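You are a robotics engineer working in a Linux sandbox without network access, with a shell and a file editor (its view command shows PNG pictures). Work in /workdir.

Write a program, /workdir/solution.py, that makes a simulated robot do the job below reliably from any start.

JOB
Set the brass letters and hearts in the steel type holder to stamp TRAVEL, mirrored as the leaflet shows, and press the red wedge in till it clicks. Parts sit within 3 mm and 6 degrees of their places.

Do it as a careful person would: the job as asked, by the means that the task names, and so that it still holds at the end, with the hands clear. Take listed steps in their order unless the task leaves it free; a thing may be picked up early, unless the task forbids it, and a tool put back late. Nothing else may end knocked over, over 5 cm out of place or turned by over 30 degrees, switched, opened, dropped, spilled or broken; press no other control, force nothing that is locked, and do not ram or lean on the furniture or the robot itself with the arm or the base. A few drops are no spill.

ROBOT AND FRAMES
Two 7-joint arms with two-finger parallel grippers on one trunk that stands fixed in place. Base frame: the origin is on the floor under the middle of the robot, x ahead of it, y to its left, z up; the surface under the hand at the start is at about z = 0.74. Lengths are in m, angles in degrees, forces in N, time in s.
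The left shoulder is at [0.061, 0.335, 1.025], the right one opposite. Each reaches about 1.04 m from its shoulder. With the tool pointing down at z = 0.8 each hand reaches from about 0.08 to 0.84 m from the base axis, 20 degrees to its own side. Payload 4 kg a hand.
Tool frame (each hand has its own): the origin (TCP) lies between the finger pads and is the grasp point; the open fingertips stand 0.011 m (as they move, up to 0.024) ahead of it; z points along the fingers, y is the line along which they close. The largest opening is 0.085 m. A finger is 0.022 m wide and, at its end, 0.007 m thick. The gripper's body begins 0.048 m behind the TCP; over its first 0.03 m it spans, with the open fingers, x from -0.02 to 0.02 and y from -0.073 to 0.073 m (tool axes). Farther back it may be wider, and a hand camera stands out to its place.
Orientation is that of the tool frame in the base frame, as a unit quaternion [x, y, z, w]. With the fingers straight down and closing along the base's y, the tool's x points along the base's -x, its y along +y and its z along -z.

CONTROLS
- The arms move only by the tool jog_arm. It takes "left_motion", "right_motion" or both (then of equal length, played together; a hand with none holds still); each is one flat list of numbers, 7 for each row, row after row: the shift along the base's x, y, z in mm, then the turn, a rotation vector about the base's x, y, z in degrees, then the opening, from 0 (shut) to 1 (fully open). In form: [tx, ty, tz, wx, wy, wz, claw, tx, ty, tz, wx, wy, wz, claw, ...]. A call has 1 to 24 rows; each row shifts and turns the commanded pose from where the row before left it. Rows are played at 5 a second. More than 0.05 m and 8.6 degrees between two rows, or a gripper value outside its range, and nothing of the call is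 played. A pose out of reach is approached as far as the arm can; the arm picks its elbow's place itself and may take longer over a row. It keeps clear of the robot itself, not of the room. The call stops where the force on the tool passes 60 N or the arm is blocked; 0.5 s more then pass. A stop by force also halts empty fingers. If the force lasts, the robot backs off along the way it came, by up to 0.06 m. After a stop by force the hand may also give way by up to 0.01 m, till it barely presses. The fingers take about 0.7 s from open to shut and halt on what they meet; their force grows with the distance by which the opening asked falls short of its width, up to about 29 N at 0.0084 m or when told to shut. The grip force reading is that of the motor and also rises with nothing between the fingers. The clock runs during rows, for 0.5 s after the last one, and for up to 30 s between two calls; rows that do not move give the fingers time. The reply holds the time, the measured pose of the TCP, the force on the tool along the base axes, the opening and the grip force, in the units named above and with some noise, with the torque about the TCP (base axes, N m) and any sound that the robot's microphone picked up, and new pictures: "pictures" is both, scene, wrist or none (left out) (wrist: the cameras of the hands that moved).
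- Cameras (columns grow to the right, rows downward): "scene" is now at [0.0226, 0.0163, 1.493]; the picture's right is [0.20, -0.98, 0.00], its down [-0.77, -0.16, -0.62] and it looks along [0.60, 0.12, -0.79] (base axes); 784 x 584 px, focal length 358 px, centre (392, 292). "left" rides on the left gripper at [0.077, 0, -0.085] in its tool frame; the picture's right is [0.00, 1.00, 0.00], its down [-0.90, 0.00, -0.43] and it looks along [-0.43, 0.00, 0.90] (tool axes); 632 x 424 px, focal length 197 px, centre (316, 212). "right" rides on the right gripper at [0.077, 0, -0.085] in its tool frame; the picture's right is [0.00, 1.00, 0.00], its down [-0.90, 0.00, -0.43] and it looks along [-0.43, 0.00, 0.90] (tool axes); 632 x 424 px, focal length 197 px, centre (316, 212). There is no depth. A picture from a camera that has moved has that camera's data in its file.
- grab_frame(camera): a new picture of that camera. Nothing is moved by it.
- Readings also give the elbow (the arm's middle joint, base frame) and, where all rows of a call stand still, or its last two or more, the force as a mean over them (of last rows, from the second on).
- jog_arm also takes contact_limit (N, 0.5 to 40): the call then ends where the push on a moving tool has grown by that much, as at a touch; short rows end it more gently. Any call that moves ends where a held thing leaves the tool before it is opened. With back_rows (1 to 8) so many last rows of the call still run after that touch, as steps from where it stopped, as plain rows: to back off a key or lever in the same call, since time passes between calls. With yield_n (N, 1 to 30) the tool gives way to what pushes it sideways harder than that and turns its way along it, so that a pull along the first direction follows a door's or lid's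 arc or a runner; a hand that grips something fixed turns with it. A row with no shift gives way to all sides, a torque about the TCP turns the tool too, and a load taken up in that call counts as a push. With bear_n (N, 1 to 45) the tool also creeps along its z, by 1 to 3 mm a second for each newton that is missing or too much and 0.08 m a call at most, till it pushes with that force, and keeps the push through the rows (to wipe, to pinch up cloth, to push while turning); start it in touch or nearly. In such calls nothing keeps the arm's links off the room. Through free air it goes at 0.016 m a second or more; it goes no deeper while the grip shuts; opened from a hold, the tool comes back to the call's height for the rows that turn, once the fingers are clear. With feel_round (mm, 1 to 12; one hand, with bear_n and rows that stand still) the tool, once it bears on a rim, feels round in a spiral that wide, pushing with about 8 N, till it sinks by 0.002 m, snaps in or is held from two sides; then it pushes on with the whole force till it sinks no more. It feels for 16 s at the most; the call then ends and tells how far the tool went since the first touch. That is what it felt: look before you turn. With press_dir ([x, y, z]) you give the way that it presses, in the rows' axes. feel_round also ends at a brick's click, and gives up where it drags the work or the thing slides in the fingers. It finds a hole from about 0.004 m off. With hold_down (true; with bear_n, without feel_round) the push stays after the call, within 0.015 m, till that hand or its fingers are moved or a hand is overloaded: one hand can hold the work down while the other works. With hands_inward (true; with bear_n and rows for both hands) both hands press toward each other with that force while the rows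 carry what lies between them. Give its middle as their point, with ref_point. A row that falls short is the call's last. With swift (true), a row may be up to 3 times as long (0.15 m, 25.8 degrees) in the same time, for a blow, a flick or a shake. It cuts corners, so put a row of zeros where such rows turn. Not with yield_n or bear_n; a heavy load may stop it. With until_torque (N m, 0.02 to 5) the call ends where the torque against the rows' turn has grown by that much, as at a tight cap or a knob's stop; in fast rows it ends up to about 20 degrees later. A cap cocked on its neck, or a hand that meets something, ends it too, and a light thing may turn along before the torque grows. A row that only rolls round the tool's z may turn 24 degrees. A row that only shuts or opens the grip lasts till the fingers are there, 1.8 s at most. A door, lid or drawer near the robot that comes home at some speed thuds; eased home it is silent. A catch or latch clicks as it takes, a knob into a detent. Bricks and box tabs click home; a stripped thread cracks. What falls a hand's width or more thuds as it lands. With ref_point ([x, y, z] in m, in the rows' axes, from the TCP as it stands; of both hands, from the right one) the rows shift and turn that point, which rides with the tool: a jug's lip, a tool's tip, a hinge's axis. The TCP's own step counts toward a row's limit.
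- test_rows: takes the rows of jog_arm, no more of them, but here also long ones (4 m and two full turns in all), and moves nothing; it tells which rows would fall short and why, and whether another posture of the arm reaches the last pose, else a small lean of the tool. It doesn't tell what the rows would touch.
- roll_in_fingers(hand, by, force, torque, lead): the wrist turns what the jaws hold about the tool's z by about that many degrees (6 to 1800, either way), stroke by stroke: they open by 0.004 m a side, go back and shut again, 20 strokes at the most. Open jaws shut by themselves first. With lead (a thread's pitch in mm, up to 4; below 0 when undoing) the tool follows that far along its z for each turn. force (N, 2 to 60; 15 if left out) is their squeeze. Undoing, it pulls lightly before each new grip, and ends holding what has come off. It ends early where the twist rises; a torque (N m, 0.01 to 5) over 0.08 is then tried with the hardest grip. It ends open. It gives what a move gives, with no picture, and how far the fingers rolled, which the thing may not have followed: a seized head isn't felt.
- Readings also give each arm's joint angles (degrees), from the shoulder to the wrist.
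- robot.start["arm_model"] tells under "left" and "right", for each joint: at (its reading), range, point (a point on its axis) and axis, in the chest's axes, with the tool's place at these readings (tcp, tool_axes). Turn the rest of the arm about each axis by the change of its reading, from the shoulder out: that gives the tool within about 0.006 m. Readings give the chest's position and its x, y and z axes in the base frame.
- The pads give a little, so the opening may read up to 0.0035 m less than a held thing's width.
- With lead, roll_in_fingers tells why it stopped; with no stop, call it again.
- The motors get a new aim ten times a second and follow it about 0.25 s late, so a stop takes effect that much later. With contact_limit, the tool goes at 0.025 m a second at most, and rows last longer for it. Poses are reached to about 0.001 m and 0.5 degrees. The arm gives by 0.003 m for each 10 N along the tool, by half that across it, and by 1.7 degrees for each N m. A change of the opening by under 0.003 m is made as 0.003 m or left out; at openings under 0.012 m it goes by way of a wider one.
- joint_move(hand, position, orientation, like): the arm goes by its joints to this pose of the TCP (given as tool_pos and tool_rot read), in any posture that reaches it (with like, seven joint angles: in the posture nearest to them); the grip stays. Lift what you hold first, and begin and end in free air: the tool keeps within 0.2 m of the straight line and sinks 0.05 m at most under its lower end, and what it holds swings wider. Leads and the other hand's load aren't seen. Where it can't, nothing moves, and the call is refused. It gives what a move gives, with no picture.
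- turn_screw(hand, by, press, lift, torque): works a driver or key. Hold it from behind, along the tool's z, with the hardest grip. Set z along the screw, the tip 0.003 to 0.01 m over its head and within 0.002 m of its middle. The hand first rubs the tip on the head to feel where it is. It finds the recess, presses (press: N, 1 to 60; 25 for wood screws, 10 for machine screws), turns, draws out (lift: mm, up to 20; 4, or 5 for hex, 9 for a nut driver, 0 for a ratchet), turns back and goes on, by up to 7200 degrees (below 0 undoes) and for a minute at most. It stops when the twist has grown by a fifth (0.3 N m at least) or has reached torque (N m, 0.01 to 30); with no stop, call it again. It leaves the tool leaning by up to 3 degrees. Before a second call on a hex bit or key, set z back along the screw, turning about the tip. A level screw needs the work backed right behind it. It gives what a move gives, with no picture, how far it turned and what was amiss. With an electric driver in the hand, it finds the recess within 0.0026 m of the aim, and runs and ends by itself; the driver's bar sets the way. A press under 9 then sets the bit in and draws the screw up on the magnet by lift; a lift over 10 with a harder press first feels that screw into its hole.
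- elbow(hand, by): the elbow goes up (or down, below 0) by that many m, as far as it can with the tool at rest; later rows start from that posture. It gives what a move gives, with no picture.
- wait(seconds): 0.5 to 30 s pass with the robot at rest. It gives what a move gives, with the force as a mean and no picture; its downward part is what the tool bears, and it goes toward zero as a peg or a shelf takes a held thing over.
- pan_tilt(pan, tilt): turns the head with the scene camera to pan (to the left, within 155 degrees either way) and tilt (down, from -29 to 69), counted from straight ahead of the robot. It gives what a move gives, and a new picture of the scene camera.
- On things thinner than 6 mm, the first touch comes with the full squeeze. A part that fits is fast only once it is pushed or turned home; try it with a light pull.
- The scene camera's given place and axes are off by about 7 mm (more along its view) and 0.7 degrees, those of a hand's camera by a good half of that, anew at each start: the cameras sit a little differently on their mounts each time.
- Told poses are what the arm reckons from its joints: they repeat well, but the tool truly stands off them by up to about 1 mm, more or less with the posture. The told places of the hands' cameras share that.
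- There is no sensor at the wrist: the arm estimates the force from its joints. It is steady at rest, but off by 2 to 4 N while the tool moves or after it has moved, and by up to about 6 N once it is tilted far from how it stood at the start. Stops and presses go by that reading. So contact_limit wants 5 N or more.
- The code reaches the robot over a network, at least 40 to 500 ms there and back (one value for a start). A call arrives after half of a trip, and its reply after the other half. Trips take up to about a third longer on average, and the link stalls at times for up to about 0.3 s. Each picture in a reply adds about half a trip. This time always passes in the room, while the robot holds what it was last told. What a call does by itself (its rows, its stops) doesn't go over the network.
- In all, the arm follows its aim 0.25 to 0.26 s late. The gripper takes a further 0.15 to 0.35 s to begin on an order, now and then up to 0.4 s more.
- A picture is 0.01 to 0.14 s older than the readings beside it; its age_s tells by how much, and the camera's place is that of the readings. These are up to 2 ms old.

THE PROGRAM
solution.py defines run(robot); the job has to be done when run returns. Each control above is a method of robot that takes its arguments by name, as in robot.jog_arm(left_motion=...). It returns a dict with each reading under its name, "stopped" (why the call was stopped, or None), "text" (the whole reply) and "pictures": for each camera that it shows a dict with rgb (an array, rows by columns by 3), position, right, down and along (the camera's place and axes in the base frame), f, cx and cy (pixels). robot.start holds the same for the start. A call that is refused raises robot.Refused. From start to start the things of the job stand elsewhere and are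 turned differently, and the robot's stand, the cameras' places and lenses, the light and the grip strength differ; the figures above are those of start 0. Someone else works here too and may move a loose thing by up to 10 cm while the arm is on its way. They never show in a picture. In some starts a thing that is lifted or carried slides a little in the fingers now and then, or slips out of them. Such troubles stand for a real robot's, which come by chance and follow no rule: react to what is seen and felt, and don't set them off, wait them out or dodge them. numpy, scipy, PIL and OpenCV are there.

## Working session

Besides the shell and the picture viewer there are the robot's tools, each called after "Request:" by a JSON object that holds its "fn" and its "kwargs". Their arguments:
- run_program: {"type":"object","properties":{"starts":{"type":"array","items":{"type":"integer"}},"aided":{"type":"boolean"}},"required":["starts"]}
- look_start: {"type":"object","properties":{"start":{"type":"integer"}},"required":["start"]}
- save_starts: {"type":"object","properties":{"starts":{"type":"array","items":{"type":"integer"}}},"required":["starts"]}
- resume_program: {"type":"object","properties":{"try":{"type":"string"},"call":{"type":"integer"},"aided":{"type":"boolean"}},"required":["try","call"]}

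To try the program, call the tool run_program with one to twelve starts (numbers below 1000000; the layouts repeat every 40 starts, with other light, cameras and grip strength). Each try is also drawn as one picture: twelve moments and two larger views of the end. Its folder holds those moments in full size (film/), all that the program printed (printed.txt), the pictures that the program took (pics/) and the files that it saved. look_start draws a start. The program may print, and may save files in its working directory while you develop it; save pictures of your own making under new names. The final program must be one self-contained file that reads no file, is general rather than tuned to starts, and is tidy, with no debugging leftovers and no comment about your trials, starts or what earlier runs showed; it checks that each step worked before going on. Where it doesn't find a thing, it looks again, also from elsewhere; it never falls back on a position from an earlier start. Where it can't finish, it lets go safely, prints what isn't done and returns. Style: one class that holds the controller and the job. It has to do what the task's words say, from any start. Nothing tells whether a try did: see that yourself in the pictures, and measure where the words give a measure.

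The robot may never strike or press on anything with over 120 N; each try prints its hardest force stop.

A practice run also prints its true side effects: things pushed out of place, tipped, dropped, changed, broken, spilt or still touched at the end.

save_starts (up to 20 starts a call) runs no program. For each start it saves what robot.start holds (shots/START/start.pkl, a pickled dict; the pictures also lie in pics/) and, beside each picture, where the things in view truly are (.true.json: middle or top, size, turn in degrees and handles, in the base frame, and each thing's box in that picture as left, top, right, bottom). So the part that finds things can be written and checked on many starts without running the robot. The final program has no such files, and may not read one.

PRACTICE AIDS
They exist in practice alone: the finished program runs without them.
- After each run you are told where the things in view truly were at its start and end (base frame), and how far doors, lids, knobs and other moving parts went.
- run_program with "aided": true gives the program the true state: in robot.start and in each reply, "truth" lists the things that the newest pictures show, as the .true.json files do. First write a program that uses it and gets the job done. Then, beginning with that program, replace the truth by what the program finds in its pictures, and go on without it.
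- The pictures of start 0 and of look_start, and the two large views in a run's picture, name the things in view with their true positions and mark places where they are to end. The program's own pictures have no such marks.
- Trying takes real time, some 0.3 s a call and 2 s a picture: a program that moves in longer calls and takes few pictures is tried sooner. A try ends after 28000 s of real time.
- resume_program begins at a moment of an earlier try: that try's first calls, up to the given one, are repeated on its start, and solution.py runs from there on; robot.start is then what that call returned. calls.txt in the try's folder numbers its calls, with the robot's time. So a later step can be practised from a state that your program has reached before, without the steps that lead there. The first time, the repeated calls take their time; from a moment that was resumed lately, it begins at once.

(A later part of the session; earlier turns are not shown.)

```bash
cd /workdir; cat src/30_motion.py src/60_job.py
```

```text
class TypeSetter:
    """The controller of both arms, and the job."""

    def __init__(self, robot):
        self.robot = robot
        self.state = robot.start
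        self.arms = self.read_arms()
        self.aim = {hand: self.pose(hand) for hand in HANDS}
        self.gap = dict.fromkeys(HANDS, FULL_GAP)
        self.parked = set()
        self.unreached = []
        self.pressing = False
        self.clicked = False
        self.mount = {camera: np.zeros(6) for camera in HANDS + ("scene",)}
        self.calibrated = set()
        self.signs = {}
        self.stencils = self.make_stencils()
        self.table = TABLE
        self.scene = self.bounds = self.heights = self.holder = self.held = None
        self.parts = []
        self.last_seen = {}
        self.unsearched = []
        self.examined = []
        self.count = self.setbacks = self.detours = 0

    # ---------------------------------------------------------------- geometry

    @staticmethod
    def turn(axis, degrees):
        return Rotation.from_rotvec(np.radians(degrees) * np.asarray(axis, float)).as_matrix()

    @staticmethod
    def rotation(vector):
        return Rotation.from_rotvec(vector, degrees=True).as_matrix()

    @staticmethod
    def rotation_vector(matrix):
        return Rotation.from_matrix(matrix).as_rotvec(degrees=True)

    @staticmethod
    def unit(vector):
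        return vector / max(np.linalg.norm(vector), 1e-9)

    @staticmethod
    def wrap(degrees):
        return (degrees + 180.0) % 360.0 - 180.0

    @staticmethod
    def heading(vector):
        return np.degrees(np.arctan2(vector[1], vector[0]))

    def tool_axes(self, yaw, lean=(0.0, 0.0, 0.0)):
        """The tool pointing down, turned by yaw about the vertical and then leaned by a level rotation vector."""
        return self.rotation(lean) @ self.turn(UP, yaw) @ POINTING_DOWN

    def yaw_and_lean(self, axes):
        lean = self.unit(np.cross(-UP, axes[:, 2])) * np.degrees(np.arccos(np.clip(-axes[2, 2], -1, 1)))
        return self.heading(-self.rotation(-lean) @ axes[:, 0]), lean

    @staticmethod
    def compose(outer, inner):
        return outer[0] + outer[1] @ inner[0], outer[1] @ inner[1]

    @staticmethod
    def relative(frame, pose):
        return (pose[0] - frame[0]) @ frame[1], frame[1].T @ pose[1]

    @staticmethod
    def angle_between(axes, others):
        return np.degrees(np.arccos(np.clip((np.sum(axes * others) - 1) / 2, -1, 1)))

    @staticmethod
    def apart(point, other):
        """The distance between two points as seen from above."""
        return np.hypot(*(point - other)[:2])

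    def over(self, point, height=0.0):
        """The place at a height over the table that is plumb with a point."""
        return np.array([*point[:2], self.table + height])

    def raised(self, pose, height):
        """A pose, lifted to a height over the table if it is lower."""
        return self.over(pose[0], max(height, pose[0][2] - self.table)), pose[1]

    # ---------------------------------------------------------------- arms

    def read_arms(self):
        """Shoulder, link lengths and the sense of the last joint of each arm."""
        arms = {}
        for hand in HANDS:
            model = self.state["arm_model"][hand]
            shoulder, elbow, wrist = (np.array(model["point"][joint]) for joint in (1, 3, 5))
            arms[hand] = SimpleNamespace(
                shoulder=self.state["chest position"] + shoulder @ np.array(self.state["chest axes"]),
                upper=np.linalg.norm(elbow - shoulder), fore=np.linalg.norm(wrist - elbow),
                hand=np.linalg.norm(model["tcp"] - wrist),
                sense=np.sign(np.dot(model["axis"][6], model["tool_axes"][2])))
        return arms

    def pose(self, hand):
        return np.array(self.state[f"{hand}_tool_pos"]), Rotation.from_quat(self.state[f"{hand}_tool_rot"]).as_matrix()

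    def force(self, hand):
        return np.array(self.state.get(f"{hand}_mean force", self.state[f"{hand}_contact_force"]))

    def forearm(self, hand, position, axes):
        """With the elbow up: the share of the arm's length in use, and the forearm's direction in the tool's axes."""
        arm = self.arms[hand]
        line = position - arm.hand * axes[:, 2] - arm.shoulder
        length = np.linalg.norm(line)
        line = line / length
        along = np.clip((length ** 2 + arm.fore ** 2 - arm.upper ** 2) / (2 * length * arm.fore), -1, 1)
        forearm = along * line - np.sqrt(1 - along ** 2) * self.unit(UP - line[2] * line)
        return length / (arm.upper + arm.fore), forearm @ axes

    def present_forearm(self, hand):
        position, axes = self.pose(hand)
        return self.unit((position - self.state[f"{hand}_elbow"]) @ axes - self.arms[hand].hand * UP)

    def wrist_roll(self, hand, pose):
        """The reading that the last joint would have at a pose with the elbow up, by the shorter way round."""
        turn = self.heading(self.present_forearm(hand)) - self.heading(self.forearm(hand, *pose)[1])
        return self.state[f"{hand}_joint angles"][6] + self.wrap(self.arms[hand].sense * turn)

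    def lift_elbow(self, hand):
        """Brings an elbow up that has swung far aside, where it might meet the other arm. Tells whether it had."""
        swung = np.linalg.norm(self.present_forearm(hand) - self.forearm(hand, *self.pose(hand))[1]) > 0.55
        if swung:
            with contextlib.suppress(self.robot.Refused):
                self.state = self.robot.elbow(hand=hand, by=0.3)
                self.aim[hand] = self.pose(hand)
        return swung

    def strain(self, hand, pose):
        """How awkward a pose is for the arm: 0 when easy, infinite when out of reach."""
        stretch, forearm = self.forearm(hand, *pose)
        bend = np.degrees(np.arccos(forearm[2]))
        if not (0.38 < stretch < 0.984 and 18 < bend < 110 and np.hypot(*pose[0][:2]) > 0.3):
            return np.inf
        failures = sum(other == hand and self.apart(position, pose[0]) < 0.05 and self.angle_between(axes, pose[1]) < 12
                       for other, (position, axes) in self.unreached)
        roll = abs(self.wrap(self.wrist_roll(hand, pose)))
        return (max(0, stretch - 0.94) / 0.03) ** 2 + max(0, roll - 140) / 10 + 20 * failures

    def line(self, start, goal, step=45 * MM, winding=0):
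        """Poses a row apart from start to goal, with so many full turns of the wrist added."""
        (yaw, lean), (goal_yaw, goal_lean) = self.yaw_and_lean(start[1]), self.yaw_and_lean(goal[1])
        spin = self.wrap(goal_yaw - yaw) + 360 * winding
        for rows in itertools.count(int(max(np.linalg.norm(goal[0] - start[0]) / step, abs(spin) / 8.3)) + 1):
            poses = [(start[0] + share * (goal[0] - start[0]),
                      self.tool_axes(yaw + share * spin, lean + share * (goal_lean - lean)))
                     for share in np.linspace(0, 1, rows + 1)]
            if all(self.angle_between(before[1], after[1]) < 8.4 for before, after in zip(poses, poses[1:])):
                return poses[1:]

    def play(self, hand, poses, gap=None, rest=0, **options):
        """Runs the hand through the poses and rests so many rows. Tells whether it arrived."""
        if gap is not None:
            self.gap[hand] = gap
        poses = list(poses) or [self.aim[hand]]
        poses += poses[-1:] * rest
        while poses:
            batch, poses = poses[:24], poses[24:]
            rows = []
            for position, axes in batch:
                rows += [*(position - self.aim[hand][0]) / MM, *self.rotation_vector(axes @ self.aim[hand][1].T),
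                         min(1.0, self.gap[hand] / FULL_GAP)]
                self.aim[hand] = (position, axes)
            self.state = self.robot.jog_arm(**{f"{hand}_motion": [float(value) for value in rows]}, **options)
            heard = self.state["text"].partition("heard")[2]
            self.clicked |= self.count == len(LINE) and ("snap" in heard or "click" in heard)
            position, axes = self.pose(hand)
            miss, twist = position - self.aim[hand][0], self.rotation_vector(axes @ self.aim[hand][1].T)
            astray = np.linalg.norm(miss) > 4 * MM or np.linalg.norm(twist) > 2
            if self.state["stopped"] or astray and not self.pressing:
                self.aim[hand] = (position, axes)
                return False
        if not self.pressing and (np.linalg.norm(miss) < 1.5 * MM or "contact_limit" not in options):
            self.aim[hand] = (self.aim[hand][0] + 0.4 * miss, self.rotation(0.3 * twist) @ self.aim[hand][1])
        return True

    def move(self, hand, pose, step=45 * MM, **options):
        return self.play(hand, self.line(self.aim[hand], pose, step), **options)

    def shift(self, hand, by, step=15 * MM, **options):
        position, axes = self.aim[hand]
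        return self.move(hand, (position + by, axes), step, **options)

    def turning_line(self, hand, start, goal, roll, step):
        """The line whose winding keeps the last joint, which starts at roll, inside its range."""
        sense, poses = self.arms[hand].sense, self.line(start, goal, step)
        headings = [self.heading(self.forearm(hand, *pose)[1]) for pose in [start] + poses]
        excess = round((roll - sense * self.wrap(np.diff(headings)).sum()) / 360)
        return self.line(start, goal, step, excess * sense) if excess else poses

    # ---------------------------------------------------------------- handling

    def dropped(self):
        """Whether the fingers have lost the part that they were carrying."""
        return self.held is not None and self.state[f"{self.held.hand}_finger_gap"] < 10 * MM

    def take(self, grip):
        """Picks a part up. Tells whether the hand has it."""
        hand, (position, axes) = grip.hand, grip.pose
        above = (position + 26 * MM * UP, axes)
        if not self.travel(hand, above, gap=grip.opening):
            return False
        self.parts = [part for part in self.parts if part is not grip.part]
        self.settle(hand, above)
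        self.shift(hand, (position[2] - self.pose(hand)[0][2]) * UP, step=5 * MM, contact_limit=8)
        if self.pose(hand)[0][2] < position[2] + 2 * MM:
            self.settle(hand, grip.pose)
            self.play(hand, [], gap=0.0, rest=2)
            self.held = grip
            grip.seat = self.seat_of(grip.part, (self.pose(hand)[0], axes))
            if not self.dropped() and (grip.goal or self.state[f"{hand}_finger_gap"] < grip.width + 3 * MM):
                self.shift(hand, 30 * MM * UP, step=10 * MM)
                if not self.dropped():
                    return True
        if grip.goal or not self.held:
            self.unreached.append((hand, grip.pose))
        self.let_go(grip)
        return False

    def let_go(self, grip):
        """Opens the fingers, draws them up, and leaves a lead to the part that was in them."""
        centre = self.over(self.compose(self.pose(grip.hand), grip.seat)[0], TYPE_HEIGHT / 2)
        self.parts.append(self.new_part("wedge" if grip.part.kind == "wedge" else None, centre))
        self.last_seen[grip.part.kind] = centre
        self.examined = [entry for entry in self.examined if self.apart(entry[1], centre) > 0.15]
        self.held = None
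        self.play(grip.hand, [], gap=min(grip.opening, grip.width + 9 * MM), rest=1)
        self.shift(grip.hand, 28 * MM * UP, step=10 * MM)

    def put_down(self, goal):
        """Sets the held part on the table at a pose, or turned from it if the arm doesn't get there."""
        grip = self.held
        for turn in (0, 40, -40, 90, -90, 180):
            position, axes = self.tool_for(grip.seat, (goal[0], self.turn(UP, turn) @ goal[1]))
            if turn and self.burden(grip.hand, (position, axes)) + self.crowding((position, axes), 0, self.boxes()) > 8:
                continue
            if self.travel(grip.hand, (position + 18 * MM * UP, axes)) or self.dropped():
                break
        if not self.dropped():
            left = self.pose(grip.hand)[0][2] - position[2] + 2.5 * MM
            self.shift(grip.hand, -left * UP, step=3 * MM, contact_limit=6)
        self.let_go(grip)

    def set_aside(self):
        """Puts the held part down on a free spot, to be taken afresh."""
        grip = self.held
        if self.dropped():
            return self.let_go(grip)
        position, axes = self.compose(self.pose(grip.hand), grip.seat)
        self.put_down(self.resting(grip.part, self.free_spots(position)[0], axes))

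    def glance_at_holder(self, place):
        """Checks the holder's pose with the tool turned as it will be to set the held part. Tells whether it could."""
        end = np.sign(place[0][0]) * HOLDER_SIZE[0] / 2
        stretch = np.array([(end * share, side * HOLDER_SIZE[1] / 2, HOLDER_SIZE[2])
                            for share in (1.05, -0.25) for side in (-1, 1)])
        near = self.tool_for(self.held.seat, self.compose(self.holder, place))
        eyes = [(self.holder[0] + self.holder[1] @ (along, 0, height), (height - 0.17) / 0.02)
                for along in np.arange(-0.2, 0.2, 0.01) for height in (0.15, 0.17, 0.19, 0.21)
                if height - (near[1] @ CAMERA_MOUNT)[2] > CRUISE - 8 * MM]
        view = self.look(self.held.hand, self.holder[0] + stretch @ self.holder[1].T, eyes, near, turning=False)
        pose, clarity = self.fit_holder(view, self.holder, (7 * MM, 7 * MM)) if view else (None, 0)
        if clarity < HOLDER_CLARITY or self.apart(pose[0], self.holder[0]) > 3 * MM:
            return False
        self.move_holder(pose)
        return True

    def insert(self):
        """Brings the held part over the holder, takes a last look, and sets it in its place. Tells whether it did."""
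        grip, place = self.held, self.place_of(self.count)
        if (self.glance_at_holder(place) or self.view_holder(grip.hand, self.holder, 10 * MM)) and self.lower_in(place):
            self.let_go(grip)
            return True
        self.set_aside()
        return False

    def lower_in(self, place):
        """Lowers the held part into the channel and slides it up to the line. Tells whether it went in."""
        grip, hand = self.held, self.held.hand
        forward, across = self.holder[1].T[:2]
        wedge = grip.part.kind == "wedge"
        position, axes = self.tool_for(grip.seat, self.compose(self.holder, place))
        for aside in (0, MM, -MM):  # if it lands on the rim, it is tried a little to either side
            above = (position + (0.5 if wedge else 3) * MM * forward + aside * across + 28 * MM * UP, axes)
            arrived = self.move(hand, above, step=10 * MM, rest=1) if aside else self.travel(hand, above)
            if not arrived or self.dropped():
                return False
            self.settle(hand, above)
            self.shift(hand, (position[2] - 0.3 * MM - self.pose(hand)[0][2]) * UP, step=3 * MM, contact_limit=8)
            reached = self.pose(hand)[0]
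            if reached[2] < position[2] + 6 * MM:
                break
        else:
            self.shift(hand, 30 * MM * UP, step=10 * MM)
            return False
        if not wedge:
            left = (position - 0.8 * MM * forward - reached) @ forward
            self.shift(hand, (reached[2] + 0.3 * MM - self.aim[hand][0][2]) * UP)
            self.shift(hand, left * forward, step=MM, rest=1)
        return True

    def point_at(self, hand, tip):
        """Brings the shut fingertips to a point, their long edges level along the line. Gives the hand, or None."""
        options = []
        forward, across = self.holder[1].T[:2]
        for other, sign, tilt in itertools.product(sorted(self.calibrated), (1, -1), range(-12, 13, 3)):
            axes = self.turn(forward, tilt) @ np.array([np.cross(sign * across, -UP), sign * across, -UP]).T
            pose = (tip - SHUT_REACH * axes[:, 2], axes)
            cost = self.burden(other, pose) + abs(tilt) / 3 + (other != hand)
            options.append((cost + self.angle_between(axes, self.aim[other][1]) / 180, other, pose))
        _, hand, pose = min(options, key=lambda option: option[0])
        if not self.travel(hand, pose, gap=0.0):
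            return None
        self.settle(hand, pose)
        return hand

    def close_up(self, hand):
        """Pushes the line up to the handle's end if there is a gap in it. Tells whether it did."""
        if self.count == 0 or len(self.in_line()) > self.count:
            return False
        part, centre, _ = self.in_line()[-1]
        slack = centre[0] - self.place_of(self.count - 1)[0][0]
        behind = centre[0] + part.size[0] / 2 + FINGER_HALF_WIDTH + 4 * MM
        tip = self.holder[0] + self.holder[1] @ (behind, 0, HOLDER_SIZE[2] + 4 * MM)
        if slack < 1.8 * MM or any(lead.axes is None and self.over_holder(lead.centre) for lead in self.parts):
            return False
        hand = self.point_at(hand, tip + 18 * MM * UP)
        if hand:
            if self.shift(hand, -18 * MM * UP, step=4 * MM, contact_limit=6):
                self.shift(hand, -(slack + 5 * MM) * self.holder[1][:, 0], step=2 * MM, rest=1)
                self.shift(hand, 4 * MM * self.holder[1][:, 0])
            self.shift(hand, 25 * MM * UP)
        return True

    def press_wedge(self, hand):
        """Presses the wedge straight down with the shut fingertips, harder and harder till it clicks."""
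        place = self.compose(self.holder, self.place_of(len(LINE)))[0]
        tip = place + 7.5 * MM * self.holder[1][:, 0] + UP * (WEDGE_SIZE[2] / 2 + 14 * MM)
        hand = self.point_at(hand, tip)
        if hand is None:
            return
        (position, axes), idle = self.aim[hand], self.force(hand)
        self.shift(hand, -16 * MM * UP, step=2 * MM, contact_limit=6)
        self.pressing = position[2] - self.pose(hand)[0][2] > 9 * MM  # any higher, and it isn't in its slot
        for push in range(10, 50, 5):
            if self.pressing and not self.clicked:
                self.shift(hand, 0.35 * MM * (self.force(hand) - idle) * (1, 1, 0), rest=6, bear_n=push)
        self.move(hand, (position + 15 * MM * UP, axes), step=8 * MM)
        self.pressing = False
        self.shift(hand, 35 * MM * UP, rest=2)

    def lock(self, hand):
        """Presses the wedge if it shows in its slot behind the whole line, and looks at the result."""
        for _ in range(2):
            view = self.read_line(hand)
            top = self.compose(self.holder, self.place_of(len(LINE)))[0] + UP * WEDGE_SIZE[2] / 2
            if self.clicked or self.count < len(LINE) or not self.shows(view, self.new_part("wedge", top)):
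                return
            self.press_wedge(hand)
        self.read_line(hand)

    # ---------------------------------------------------------------- the job

    def advance(self):
        """Makes one move with the part that is next in turn."""
        part = self.find(self.wanted())
        if part and not part.askew and self.strays(part):
            part = self.strays(None)[-1]
        plan = part and self.plan(part)
        if part and not plan:
            if self.setbacks > 3:
                raise RuntimeError(f"no hand can take the {part.kind}")
            part.kind, part.axes = part.kind if part.kind == "wedge" else None, None
        part = plan and self.confirm(part, plan)
        plan = part and self.plan(part, [plan.hand])
        self.setbacks += 1
        if not plan or not self.take(plan):
            return
        self.setbacks = 0
        self.detours = self.detours + plan.detour if plan.goal else 0
        if plan.goal:
            self.put_down(plan.goal)
            return
        self.clicked = False
        if self.insert() and part.kind == "wedge":
            return self.lock(plan.hand)
        self.read_line(plan.hand)
        if self.close_up(plan.hand):
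            self.read_line(plan.hand)

    def run(self):
        trouble = "it took too many moves"
        try:
            self.find_holder()
            for _ in range(MOST_MOVES):
                if not self.clicked:
                    self.advance()
        except Exception as error:  # whatever stops the job, the hands still let go and leave
            trouble = error
            if self.held:
                self.set_aside()
        for hand in HANDS:
            self.park(hand)
        if not self.clicked:
            print(f"Not done, as {trouble}: {', '.join(LINE[self.count:] + ('wedge',))} still to be set.")
        elif self.count < len(LINE):
            print(f"The wedge has clicked, but the last look confirmed only {self.count} of the {len(LINE)} types.")
        else:
            print("TRAVEL is set, and the wedge has clicked.")


def run(robot):
    TypeSetter(robot).run()
```

```bash
cd /workdir; cat src/40_vision.py
```

```text
    # ---------------------------------------------------------------- pictures

    def develop(self, camera, picture):
        """A picture with its camera's corrected place, its colours balanced on the table, and colour masks."""
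        rgb = picture["rgb"].astype(np.float32)
        view = SimpleNamespace(camera=camera, focal=picture["f"], centre=np.array([picture["cx"], picture["cy"]]) - 0.5,
                               told=(np.array(picture["position"]),
                                     np.array([picture[name] for name in ("right", "down", "along")]).T),
                               rows=len(rgb) if camera == "scene" else FREE_ROWS)
        self.place_camera(view, self.mount[camera])
        sample = rgb[:view.rows:4, ::4].reshape(-1, 3) + 1
        sample = sample[sample.sum(1) > np.median(sample.sum(1))]
        view.rgb = rgb / np.median(sample / sample.mean(1, keepdims=True), axis=0).astype(np.float32)
        red, green, blue = cv2.split(cv2.GaussianBlur(view.rgb, (0, 0), 0.6))
        view.gold = red + green - 1.2 * blue
        view.shade = np.log(red + green + blue + 30)
        rosy, yellow = (red - green) / (red + green + 20), (green - blue) / (green + blue + 15)
        view.redness = rosy - 0.7 * np.maximum(yellow, 0)
        view.brassiness = yellow - 0.6 * np.maximum(rosy - 0.15, 0)
        return view

    def place_camera(self, view, mount):
        position, axes = view.told
        view.position, view.axes = position + axes @ mount[:3] * MM, axes @ self.rotation(mount[3:])

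    @staticmethod
    def project(view, points):
        local = (points - view.position) @ view.axes
        return view.centre + view.focal * local[..., :2] / np.maximum(local[..., 2:], 1e-3)

    @staticmethod
    def cast(view, pixels, height):
        """The points at a height that show at these pixels."""
        flat = (np.asarray(pixels, float) - view.centre) / view.focal
        rays = np.concatenate([flat, np.ones_like(flat[..., :1])], -1) @ view.axes.T
        return view.position + rays * (height - view.position[2]) / np.minimum(rays[..., 2:], -0.05)

    def in_sight(self, view, points, margin=2):
        pixels = self.project(view, points)
        return np.all((pixels > margin) & (pixels < np.array([view.rgb.shape[1], view.rows]) - 1 - margin), -1)

    @staticmethod
    def lattice(pose, half, step):
        """Points in the xy plane of a pose, as an array with y down its rows and x along its columns."""
        x, y = (step * np.arange(-round(extent / step), round(extent / step) + 1) for extent in half)
        return pose[0] + x[None, :, None] * pose[1][:, 0] + y[:, None, None] * pose[1][:, 1]

    def flatten(self, view, image, points):
        pixels = self.project(view, points).astype(np.float32)
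        return cv2.remap(image.astype(np.float32), pixels, None, cv2.INTER_LINEAR, borderMode=cv2.BORDER_REPLICATE)

    def paint(self, view, mask, box, value=1):
        centre, axes, size = box
        corners = self.project(view, centre + (CORNERS * size) @ axes.T)
        cv2.fillConvexPoly(mask, cv2.convexHull(np.round(corners).astype(np.int32)), value)

    def covered(self, view):
        """The mask of what the known parts fill in a picture."""
        mask = np.zeros(view.shade.shape, np.uint8)
        margin = (10 if view.camera == "scene" else 2) * MM
        for part in self.parts:
            if part.axes is not None and self.in_sight(view, part.centre, -40):
                self.paint(view, mask, (part.centre, part.axes, part.size + margin))
        return mask

    def blobs(self, view, mask, height=None):
        """The patches of a mask, large enough for a part, that no known part explains; each with its place."""
        found = []
        kernel = np.ones((3, 3), np.uint8)
        mask = cv2.morphologyEx(mask.astype(np.uint8), cv2.MORPH_CLOSE, kernel) & ~self.covered(view)
        mask = cv2.morphologyEx(mask[:view.rows], cv2.MORPH_OPEN, kernel)
        for outline in cv2.findContours(mask, cv2.RETR_EXTERNAL, cv2.CHAIN_APPROX_SIMPLE)[0]:
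            hull = cv2.convexHull(outline)[:, 0]
            centre = self.cast(view, (hull.min(0) + hull.max(0)) / 2, height or self.table + TYPE_HEIGHT / 2)
            ray = centre - view.position
            scale = (ray @ view.axes[:, 2]) ** 3 / np.linalg.norm(ray) / view.focal ** 2
            size = np.sqrt(max(scale, 0) * (cv2.contourArea(hull) + cv2.arcLength(hull, True) / 2))
            if size > 11 * MM:
                whole = hull.min() > 0 and np.all(hull.max(0) < np.array(mask.shape[::-1]) - 1)
                found.append(SimpleNamespace(hull=hull, centre=centre, size=size, whole=whole))
        return found

    # ---------------------------------------------------------------- reading the types

    @staticmethod
    def size_of(kind):
        if kind == "wedge":
            return WEDGE_SIZE
        return np.array([TYPES[kind][0] * MM if kind else TYPE_DEPTH, TYPE_DEPTH, TYPE_HEIGHT])

    def new_part(self, kind, centre, axes=None, match=0.0):
        """A part that was seen. Without axes it is only a lead, and without a kind some thing of brass.

        Its match is above 0 if its sign was read. A part that is askew is known only by the upright box round it.
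        """
        return SimpleNamespace(kind=kind, centre=centre, axes=axes, size=self.size_of(kind), match=match,
                               askew=False, placed=False)

    def sign(self, kind, points, blur):
        """The brightness of a type's sign at points of its face."""
        if kind not in self.signs:
            outlines = [np.array([pair.split(",") for pair in text.split()], np.int32) + 150
                        for text in TYPES[kind][1].split("/")]
            self.signs[kind] = cv2.resize(cv2.fillPoly(np.zeros((300, 300), np.float32), outlines, 1.0),
                                          (100, 100), interpolation=cv2.INTER_AREA)
        image = cv2.GaussianBlur(self.signs[kind], (0, 0), blur / (0.3 * MM))
        return ndimage.map_coordinates(image, (points[:, 1::-1].T / (0.1 * MM) + 149) / 3, order=1)

    def make_stencils(self):
        """Every sign at every turn, on a disc of points a millimetre apart, ready for correlation."""
        square = self.lattice((np.zeros(3), np.eye(3)), (12 * MM, 12 * MM), MM)
        disc = np.linalg.norm(square, axis=-1) < 12.3 * MM
        turns = np.arange(0, 360, 7.5)
        turned = np.array([square[disc] @ self.turn(UP, angle) for angle in turns])
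        windows = np.all(np.abs(turned[..., :2]) < (7.2 * MM, 9.8 * MM), -1).astype(np.float32)
        signs = np.array([self.sign(kind, turned.reshape(-1, 3), 0.8 * MM).reshape(windows.shape) for kind in TYPES])
        signs = (signs - (signs * windows).sum(-1, keepdims=True) / windows.sum(-1, keepdims=True)) * windows
        signs /= np.linalg.norm(signs, axis=-1, keepdims=True)
        return SimpleNamespace(disc=disc, turns=turns, windows=windows, signs=signs.reshape(-1, disc.sum()))

    def refine(self, pose, frame, misfit, **options):
        """Shifts and turns a pose in the xy plane of a frame to where its misfit is least."""
        def moved(change):
            return pose[0] + frame[:, :2] @ change[:2] * MM, self.turn(frame[:, 2], change[2]) @ pose[1]

        fit = least_squares(lambda change: np.append(misfit(*moved(change)), change / (300, 300, 1000)), np.zeros(3),
                            ftol=1e-4, max_nfev=25, **options)
        return *moved(fit.x), fit.cost

    def fit_face(self, view, kind, face):
        """The type whose sign lies best on the picture, starting from a pose of its face."""
        points = self.lattice((np.zeros(3), np.eye(3)), self.size_of(kind)[:2] / 2 - 1.1 * MM, 0.5 * MM).reshape(-1, 3)
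        wanted = self.sign(kind, points, 0.85 * ((face[0] - view.position) @ view.axes[:, 2]) / view.focal)
        wanted = self.unit(wanted - wanted.mean())

        def misfit(centre, axes):
            seen = ndimage.map_coordinates(view.gold, self.project(view, centre + points @ axes.T).T[::-1], float, 1)
            return self.unit(seen - seen.mean()) - wanted

        centre, axes, cost = self.refine(face, face[1], misfit)
        shade = self.flatten(view, view.shade, (centre + points @ axes.T)[None])[0]
        contrast = shade[wanted > 0.6 * wanted.max()].mean() - shade[wanted < 0.6 * wanted.min()].mean()
        return self.new_part(kind, centre - axes[:, 2] * TYPE_HEIGHT / 2, axes, (1 - cost) * (contrast > 0.38))

    def read_plane(self, view, plane, half):
        """The types whose faces show in the xy plane of a pose, within half of its origin."""
        stencils = self.stencils
        points = self.lattice(plane, np.asarray(half) + 12 * MM, MM)
        gold = cv2.GaussianBlur(self.flatten(view, view.gold, points), (0, 0), 0.5)
        inside = ndimage.minimum_filter(self.in_sight(view, points), 15)[12:-12, 12:-12]
        spots = points[12:-12, 12:-12][inside]
        patches = np.lib.stride_tricks.sliding_window_view(gold, stencils.disc.shape)[inside][:, stencils.disc]
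        patches = patches - patches.mean(1, keepdims=True)
        count = stencils.windows.sum(1)
        spread = patches ** 2 @ stencils.windows.T - (patches @ stencils.windows.T) ** 2 / count
        scores = (patches @ stencils.signs.T).reshape(len(spots), len(TYPES), len(stencils.turns))
        scores /= np.sqrt(np.maximum(spread, 0) + 100 * count)[:, None]
        found = []
        best = scores.max(2)
        while best.size and best.max() > 0.7:
            distances = np.linalg.norm(spots - spots[best.max(1).argmax()], axis=1)
            near = distances < 6 * MM
            fits = []
            for index in np.argsort(-best[near].max(0))[:3]:
                spot = np.where(near, best[:, index], -1).argmax()
                axes = plane[1] @ self.turn(UP, stencils.turns[scores[spot, index].argmax()])
                fits.append(self.fit_face(view, list(TYPES)[index], (spots[spot], axes)))
            part, rival = sorted(fits, key=lambda fit: -fit.match)[:2]
            rim = part.centre + (CORNERS[1::2] * part.size) @ part.axes.T
            if part.match > 0.88 and 1 - rival.match > 1.5 * (1 - part.match) and self.in_sight(view, rim).all():
                found.append(part)
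                near = distances < 12 * MM
            best[near] = 0
        return found

    def readable(self, view, point):
        ray = point - view.position
        return np.linalg.norm(ray) < 0.28 and self.unit(ray)[2] < -0.58 and self.in_sight(view, point)

    def read_types(self, view, leads=()):
        """The types that stand upright on the table in a hand's picture: at brass patches, and at the leads."""
        areas = []
        for blob in self.blobs(view, view.brassiness > BRASS):
            outline = self.cast(view, blob.hull, self.table + TYPE_HEIGHT)
            if blob.size < 0.08:
                areas.append(((outline.min(0) + outline.max(0)) / 2, np.ptp(outline, axis=0)[:2] / 2 + 10 * MM))
        areas += [(self.over(lead, TYPE_HEIGHT), (14 * MM, 14 * MM)) for lead in leads]
        found = []
        for middle, half in areas:
            known = half[0] < 15 * MM and any(np.linalg.norm((part.centre - middle)[:2]) < 14 * MM for part in found)
            if self.readable(view, middle) and not known:
                found += self.read_plane(view, (middle, np.eye(3)), half)
        found.sort(key=lambda part: -part.match)
        return [part for index, part in enumerate(found)
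                if all(np.linalg.norm(part.centre - better.centre) > 14 * MM for better in found[:index])]

    def marking(self, view, side, size):
        """How strongly the middle of a type's side is patterned both ways: a sign is, a nick or an edge isn't."""
        shade = self.flatten(view, view.shade, self.lattice(side, size / 2 - 3.5 * MM, MM))
        return np.linalg.svd(np.reshape(np.gradient(shade), (2, -1)), compute_uv=False)[1]

    def face_type(self, box, outlines):
        """The type in a box's place, with its face on the side that is most marked."""
        size, sides = self.size_of(box.kind), []
        for order, sign in itertools.product(([0, 1, 2], [1, 2, 0], [2, 0, 1]), (1, -1)):
            axes = box.axes[:, order] * (1, sign, sign)
            side = (box.centre + axes[:, 2] * size[order[2]] / 2, axes)
            marks = [self.marking(outline.view, side, size[order[:2]]) for outline in outlines
                     if axes[:, 2] @ self.unit(outline.view.position - side[0]) > 0.3]
            sides.append((np.mean(marks or FACE_MARKING), axes))
        axes = max(sides, key=lambda side: side[0])[1]
        fits = [self.fit_outline(outlines, box.kind, (box.centre, axes @ self.turn(UP, angle))) for angle in (0, 90)]
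        return max(fits, key=lambda fit: fit.match)

    # ---------------------------------------------------------------- outlines

    def shape_of(self, kind):
        """The corners of a part in its own axes."""
        corners = CORNERS * self.size_of(kind)
        if kind != "wedge":
            return corners
        top, foot = corners[1::2], corners[::2]
        return np.vstack([top, foot + WEDGE_TAPER * UP, foot * (WEDGE_TIP / WEDGE_SIZE[0], 1, 1)])

    def outline(self, view, kind, near):
        """How far the unexplained red or brass patch nearest to a point reaches each way, and what may hide it."""
        colour, level = (view.redness, RED) if kind == "wedge" else (view.brassiness, BRASS)
        blobs = [blob for blob in self.blobs(view, colour > level, near[2]) if blob.whole and blob.size < 45 * MM]
        blob = min(blobs, key=lambda blob: np.linalg.norm(blob.centre - near), default=None)
        if blob is None or np.linalg.norm(blob.centre - near) > 26 * MM:
            return None
        covered = self.covered(view)
        own = cv2.dilate(cv2.fillConvexPoly(np.zeros_like(covered), blob.hull, 1), None) & ~covered
        low, high = np.maximum(blob.hull.min(0) - 3, 0), blob.hull.max(0) + 4
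        patch = cv2.resize((colour * own)[low[1]:high[1], low[0]:high[0]], None, fx=4, fy=4)
        hull = (cv2.convexHull(cv2.findNonZero((patch > level).astype(np.uint8)))[:, 0] - 1.5) / 4 + low
        rim = np.zeros_like(covered)
        for box in self.holder_boxes():
            self.paint(view, rim, (box[0] + UP * box[2][2] / 2, box[1], box[2] * (1, 1, 0)))
        mouth = np.append(CHANNEL_MOUTH - 3 * MM, 0)
        self.paint(view, rim, (self.holder[0] + UP * HOLDER_SIZE[2], self.holder[1], mouth), 0)
        return SimpleNamespace(view=view, reach=(hull @ RAYS.T).max(0), hides=np.array([covered, covered | rim]))

    def fit_outline(self, outlines, kind, pose):
        """The part that best fills its outlines. Its match is minus the misfit in pixels."""
        shape = self.shape_of(kind) * (1 - 1.1 * MM / self.size_of(kind))  # blur rounds the corners off

        def misfit(centre, axes):
            corners = centre + shape @ axes.T
            low = (corners[:, 2] < self.table + HOLDER_SIZE[2] - 2 * MM).astype(int)
            errors = []
            for outline in outlines:
                pixels = self.project(outline.view, corners)
                columns, rows = np.clip(pixels + 0.5, 0, np.array(outline.hides.shape[:0:-1]) - 1).astype(int).T
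                reach = pixels @ RAYS.T
                shown = outline.hides[low, rows, columns][reach.argmax(0)] == 0
                excess = reach.max(0) - outline.reach
                excess -= np.clip(excess @ shown / max(shown.sum(), 1), -1.0, 0.3)
                errors.append(np.where(shown | (excess < 0), excess, 0.1 * excess))
            return np.concatenate(errors)

        centre, axes, cost = self.refine(pose, np.eye(3), misfit, loss="soft_l1")
        part = self.new_part(kind, centre, axes, -np.sqrt(2 * cost / len(RAYS) / len(outlines)))
        part.misfits = np.abs(misfit(centre, axes)).reshape(len(outlines), -1).mean(1)
        return part

    def fit_lying(self, outlines, kind, centre):
        """Of all the ways that a part can lie flat on the table, the one that fits its outlines best."""
        rests = [np.eye(3), self.turn((0, 1, 0), 90), self.turn((1, 0, 0), 90)]
        rests += [self.turn((1, 0, 0), 180)] if kind == "wedge" else []
        fits = []
        for rest in rests:
            start = self.over(centre, -(self.shape_of(kind) @ rest[2]).min())
            turns = range(0, 360 if kind == "wedge" and abs(rest[2, 2]) < 0.5 else 180, 45)
            fits += [self.fit_outline(outlines, kind, (start, self.turn(UP, angle) @ rest)) for angle in turns]
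        return max(fits, key=lambda fit: fit.match)

    def fit_part(self, outlines, kind, centre):
        """The part flat on the table that the outlines show, leaving out those that glare has spoilt; or None."""
        if len(outlines) < 3:
            return None
        part = self.fit_lying(outlines, kind, centre)
        sound = list(itertools.compress(outlines, part.misfits < max(1.0, 2.2 * np.median(part.misfits))))
        if len(sound) < len(outlines):
            part = self.fit_lying(sound, kind, centre)
        if len(sound) < 3 or part.match < -1.5:
            return None
        return part if kind == "wedge" else self.face_type(part, sound)

    def carve(self, views, kind, centre):
        """For a part that lies askew: the upright box round the space that the views agree it fills; or None."""
        step = 1.5 * MM
        square = self.lattice((self.over(centre), np.eye(3)), (33 * MM, 33 * MM), step)
        points = np.concatenate([square + height * UP for height in np.arange(step, 60 * MM, step)])
        ayes = noes = 0
        for view in views:
            colour = cv2.morphologyEx(self.colour_of(view, kind).astype(np.uint8), cv2.MORPH_CLOSE, np.ones((9, 9)))
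            coloured, covered = (self.flatten(view, mask, points) > 0.5 for mask in (colour, self.covered(view)))
            ayes += self.in_sight(view, points) & coloured & ~covered
            noes += self.in_sight(view, points) & ~coloured
        taken = np.min([self.beyond(points, box) for box in self.boxes(only_known=True)], 0) < step
        labels, _ = ndimage.label(((ayes >= 3 + noes) & (noes < 2) & ~taken).reshape(-1, *square.shape[:2]))
        filled = points.reshape(-1, 3)[labels.ravel() == 1 + np.bincount(labels.ravel(), minlength=2)[1:].argmax()]
        if not 0.15 < len(filled) * step ** 3 / np.prod(self.size_of(kind)) < 3:
            return None
        boxes = []
        for angle in range(0, 90, 5):
            axes = self.turn(UP, angle) @ self.holder[1]
            low, high = np.percentile(filled @ axes, (1, 99), axis=0)
            boxes.append((np.prod(high - low + step) * (0.9 if angle == 0 else 1), axes, low, high))
        _, axes, low, high = min(boxes, key=lambda box: box[0])
        part = self.new_part(kind, axes @ (low + high) / 2, axes)
        part.size, part.askew = high - low + step, True
        return part

    @staticmethod
    def colour_of(view, kind):
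        return view.redness > RED if kind == "wedge" else view.brassiness > BRASS

    # ---------------------------------------------------------------- the holder

    def fit_holder(self, view, guess, span):
        """The holder's pose from the edges of its top, within a span along and across; and how clear they are."""
        step = 0.5 * MM
        rim = self.over(guess[0], HOLDER_SIZE[2])
        points = self.lattice((rim, guess[1]), HOLDER_SIZE[:2] / 2 + span + 12 * MM, step)
        shade = self.flatten(view, view.shade, points)
        coloured = self.flatten(view, (view.brassiness > BRASS) | (view.redness > RED), points) > 0
        usable = ndimage.minimum_filter(self.in_sight(view, points) & ~coloured, 7)
        maps = []
        for across in (0, 1):
            slope = np.abs(ndimage.gaussian_filter(shade, (5, 0.6) if across == 0 else (0.6, 5), (across, 1 - across)))
            maps.append(np.sqrt(np.minimum(slope, 0.12) + 0.002) * usable)
            maps[-1] -= usable * maps[-1].sum() / max(usable.sum(), 1)
        halves = (HOLDER_SIZE[:2] / 2, CHANNEL_MOUTH / 2)
        sides = [(at, side * y, 0) for x, y in halves for side in (-1, 1) for at in np.arange(4 * MM - x, x, 4 * MM)]
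        ends = [(side * x, at, 0) for x, y in halves for side in (-1, 1) for at in np.arange(2 * MM - y, y, 2 * MM)]
        middle = (np.array(shade.shape) - 1) / 2

        def read(images, shifts, angle, order=1):
            total = 0
            for image, edge in zip(images, (ends, sides)):
                places = middle + ((edge @ self.turn(UP, angle).T)[:, :2] + shifts[:, None])[..., ::-1] / step
                total = total + ndimage.map_coordinates(image, np.moveaxis(places, -1, 0), float, order).sum(1)
            return total

        shifts = self.lattice((np.zeros(3), np.eye(3)), span, MM).reshape(-1, 3)[:, :2]
        angles = np.arange(-round(span[1] / (3 * MM)), round(span[1] / (3 * MM)) + 1)
        scores = np.array([read(maps, shifts, angle, 0) for angle in angles])
        turn, shift = np.unravel_index(scores.argmax(), scores.shape)
        start = np.array([*shifts[shift] / MM, angles[turn]])
        best = minimize(lambda change: -read(maps, change[None, :2] * MM, change[2])[0], start, method="Nelder-Mead",
                        options={"initial_simplex": start + np.vstack([np.zeros(3), 0.5 * np.eye(3)]),
                                 "xatol": 0.02, "fatol": 0.01})
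        seen = read([usable.astype(float)] * 2, best.x[None, :2] * MM, best.x[2])[0]
        origin = self.over(rim) + guess[1][:, :2] @ best.x[:2] * MM
        return (origin, self.turn(UP, best.x[2]) @ guess[1]), -best.fun / max(seen, 70)

    # ---------------------------------------------------------------- the scene

    def mark_bare(self, view):
        """Marks the smooth stretches ahead in the scene picture: the bare top of the job's table, and of all tables."""
        slope = sum(ndimage.gaussian_gradient_magnitude(image, 1.0)
                    for image in (view.shade, 2 * view.redness, 2 * view.brassiness))
        regions, count = ndimage.label(ndimage.binary_opening(slope < 0.045))
        hits = []
        for middle, half in ((0.6, (0.2, 0.25)), (0.42, (0.1, 0.7))):
            ahead = self.lattice((np.array([middle, 0.0, self.table]), np.eye(3)), half, 0.01)
            columns, rows = self.project(view, ahead[self.in_sight(view, ahead)]).astype(int).T
            hits.append(np.bincount(regions[rows, columns], minlength=count + 2)[1:])
        view.bare = ndimage.binary_dilation(regions == 1 + hits[0].argmax(), iterations=2)
        view.extent = cv2.convexHull(cv2.findNonZero(view.bare.astype(np.uint8)))
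        tables = np.isin(regions, 1 + np.flatnonzero(hits[1] > 100))
        view.clear = view.bare | ndimage.binary_dilation(tables, iterations=2)

    def on_table(self, point):
        """Whether a point lies within the bounds of the bare top of the job's own table."""
        pixel = self.project(self.scene, self.over(point))
        return cv2.pointPolygonTest(self.scene.extent, pixel.tolist(), True) > -4

    def spot_parts(self, view):
        """Leads to the small brass and red things that a picture shows on the table."""
        level = 0.6 * BRASS if view.camera == "scene" else BRASS
        return [self.new_part(kind, blob.centre)
                for kind, mask in ((None, view.brassiness > level), ("wedge", view.redness > RED))
                for blob in self.blobs(view, mask) if blob.size < 55 * MM and self.on_table(blob.centre)]

    def spot_holders(self, leads):
        """Poses at which the scene picture shows a dark bar with a brown handle among parts, the likeliest first."""
        view, step = self.scene, 4 * MM
        points = self.lattice((np.array([0.6, 0.0, self.table + 0.7 * HOLDER_SIZE[2]]), np.eye(3)), (0.35, 0.5), step)
        shade, redness, bare = (self.flatten(view, image, points) for image in (view.shade, view.redness, view.bare))
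        company = 1 + sum(np.linalg.norm(points - lead.centre, axis=-1) < 0.3 for lead in leads)
        square = self.lattice((np.zeros(3), np.eye(3)), (0.18, 0.18), step)
        candidates = []
        for angle in range(0, 360, 5):
            local = square @ self.turn(UP, angle)
            beyond = np.max(np.abs(local[..., :2]) - HOLDER_SIZE[:2] / 2, -1)
            handle = np.all(np.abs(local[..., :2] + (HOLDER_SIZE[0] / 2 + 45 * MM, 0)) < (28 * MM, 7 * MM), -1)
            body, around, apart = (np.float32(ring / ring.sum()) for ring in (
                (-12 * MM < beyond) & (beyond < 0), (4 * MM < beyond) & (beyond < 16 * MM),
                (14 * MM < beyond) & (beyond < 40 * MM)))
            darkness = np.maximum(cv2.filter2D(shade, -1, around - body), 0)
            brown = cv2.filter2D(np.clip(redness, 0, 0.15), -1, np.float32(handle / handle.sum()) - body)
            score = darkness * np.maximum(brown + 0.02, 0) * cv2.filter2D(bare, -1, apart) ** 2 * company
            place = points[np.unravel_index(score.argmax(), score.shape)]
            candidates.append((score.max(), self.over(place), self.turn(UP, angle)))
        poses = []
        for _, place, axes in sorted(candidates, key=lambda candidate: -candidate[0]):
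            if all(np.linalg.norm(place - other[0]) > 0.05 for other in poses):
                poses.append((place, axes))
        return poses[:2]

    def bound_heights(self):
        """For each square centimetre of the table, how tall a thing the scene picture leaves room for there."""
        clear = cv2.morphologyEx(self.scene.clear.astype(np.uint8), cv2.MORPH_CLOSE, np.ones((5, 5), np.uint8))
        blocked = np.array([self.flatten(self.scene, clear, self.ground() + height * UP) < 0.5
                            for height in np.arange(0, 0.3, 0.01)])
        before_table = np.cumprod(blocked[0], 1) * (self.ground()[..., 0] < 0.42)
        self.bounds = 0.01 * np.cumprod(blocked, 0).sum(0) * (1 - before_table)
        self.map_heights()

    def ground(self):
        return self.lattice((np.array([MAP_HALF[0], 0.0, self.table]), np.eye(3)), MAP_HALF, 0.01)

    def map_heights(self):
        """Takes the places of the holder and the known parts out of the bounds, and widens what is left."""
        for boxes, margin in ((self.boxes(only_known=True), 18 * MM), (self.holder_boxes(), 50 * MM)):
            for box in boxes:
                self.bounds[self.beyond(self.ground(), box) < margin] = 0
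        self.heights = ndimage.gaussian_filter(ndimage.maximum_filter(ndimage.grey_opening(self.bounds, 2), 3), 0.8)

    def height_at(self, points, heights=None):
        cells = np.array([points[..., 1] + MAP_HALF[1], points[..., 0]]) / 0.01
        return ndimage.map_coordinates(self.heights if heights is None else heights, cells, order=1)
```

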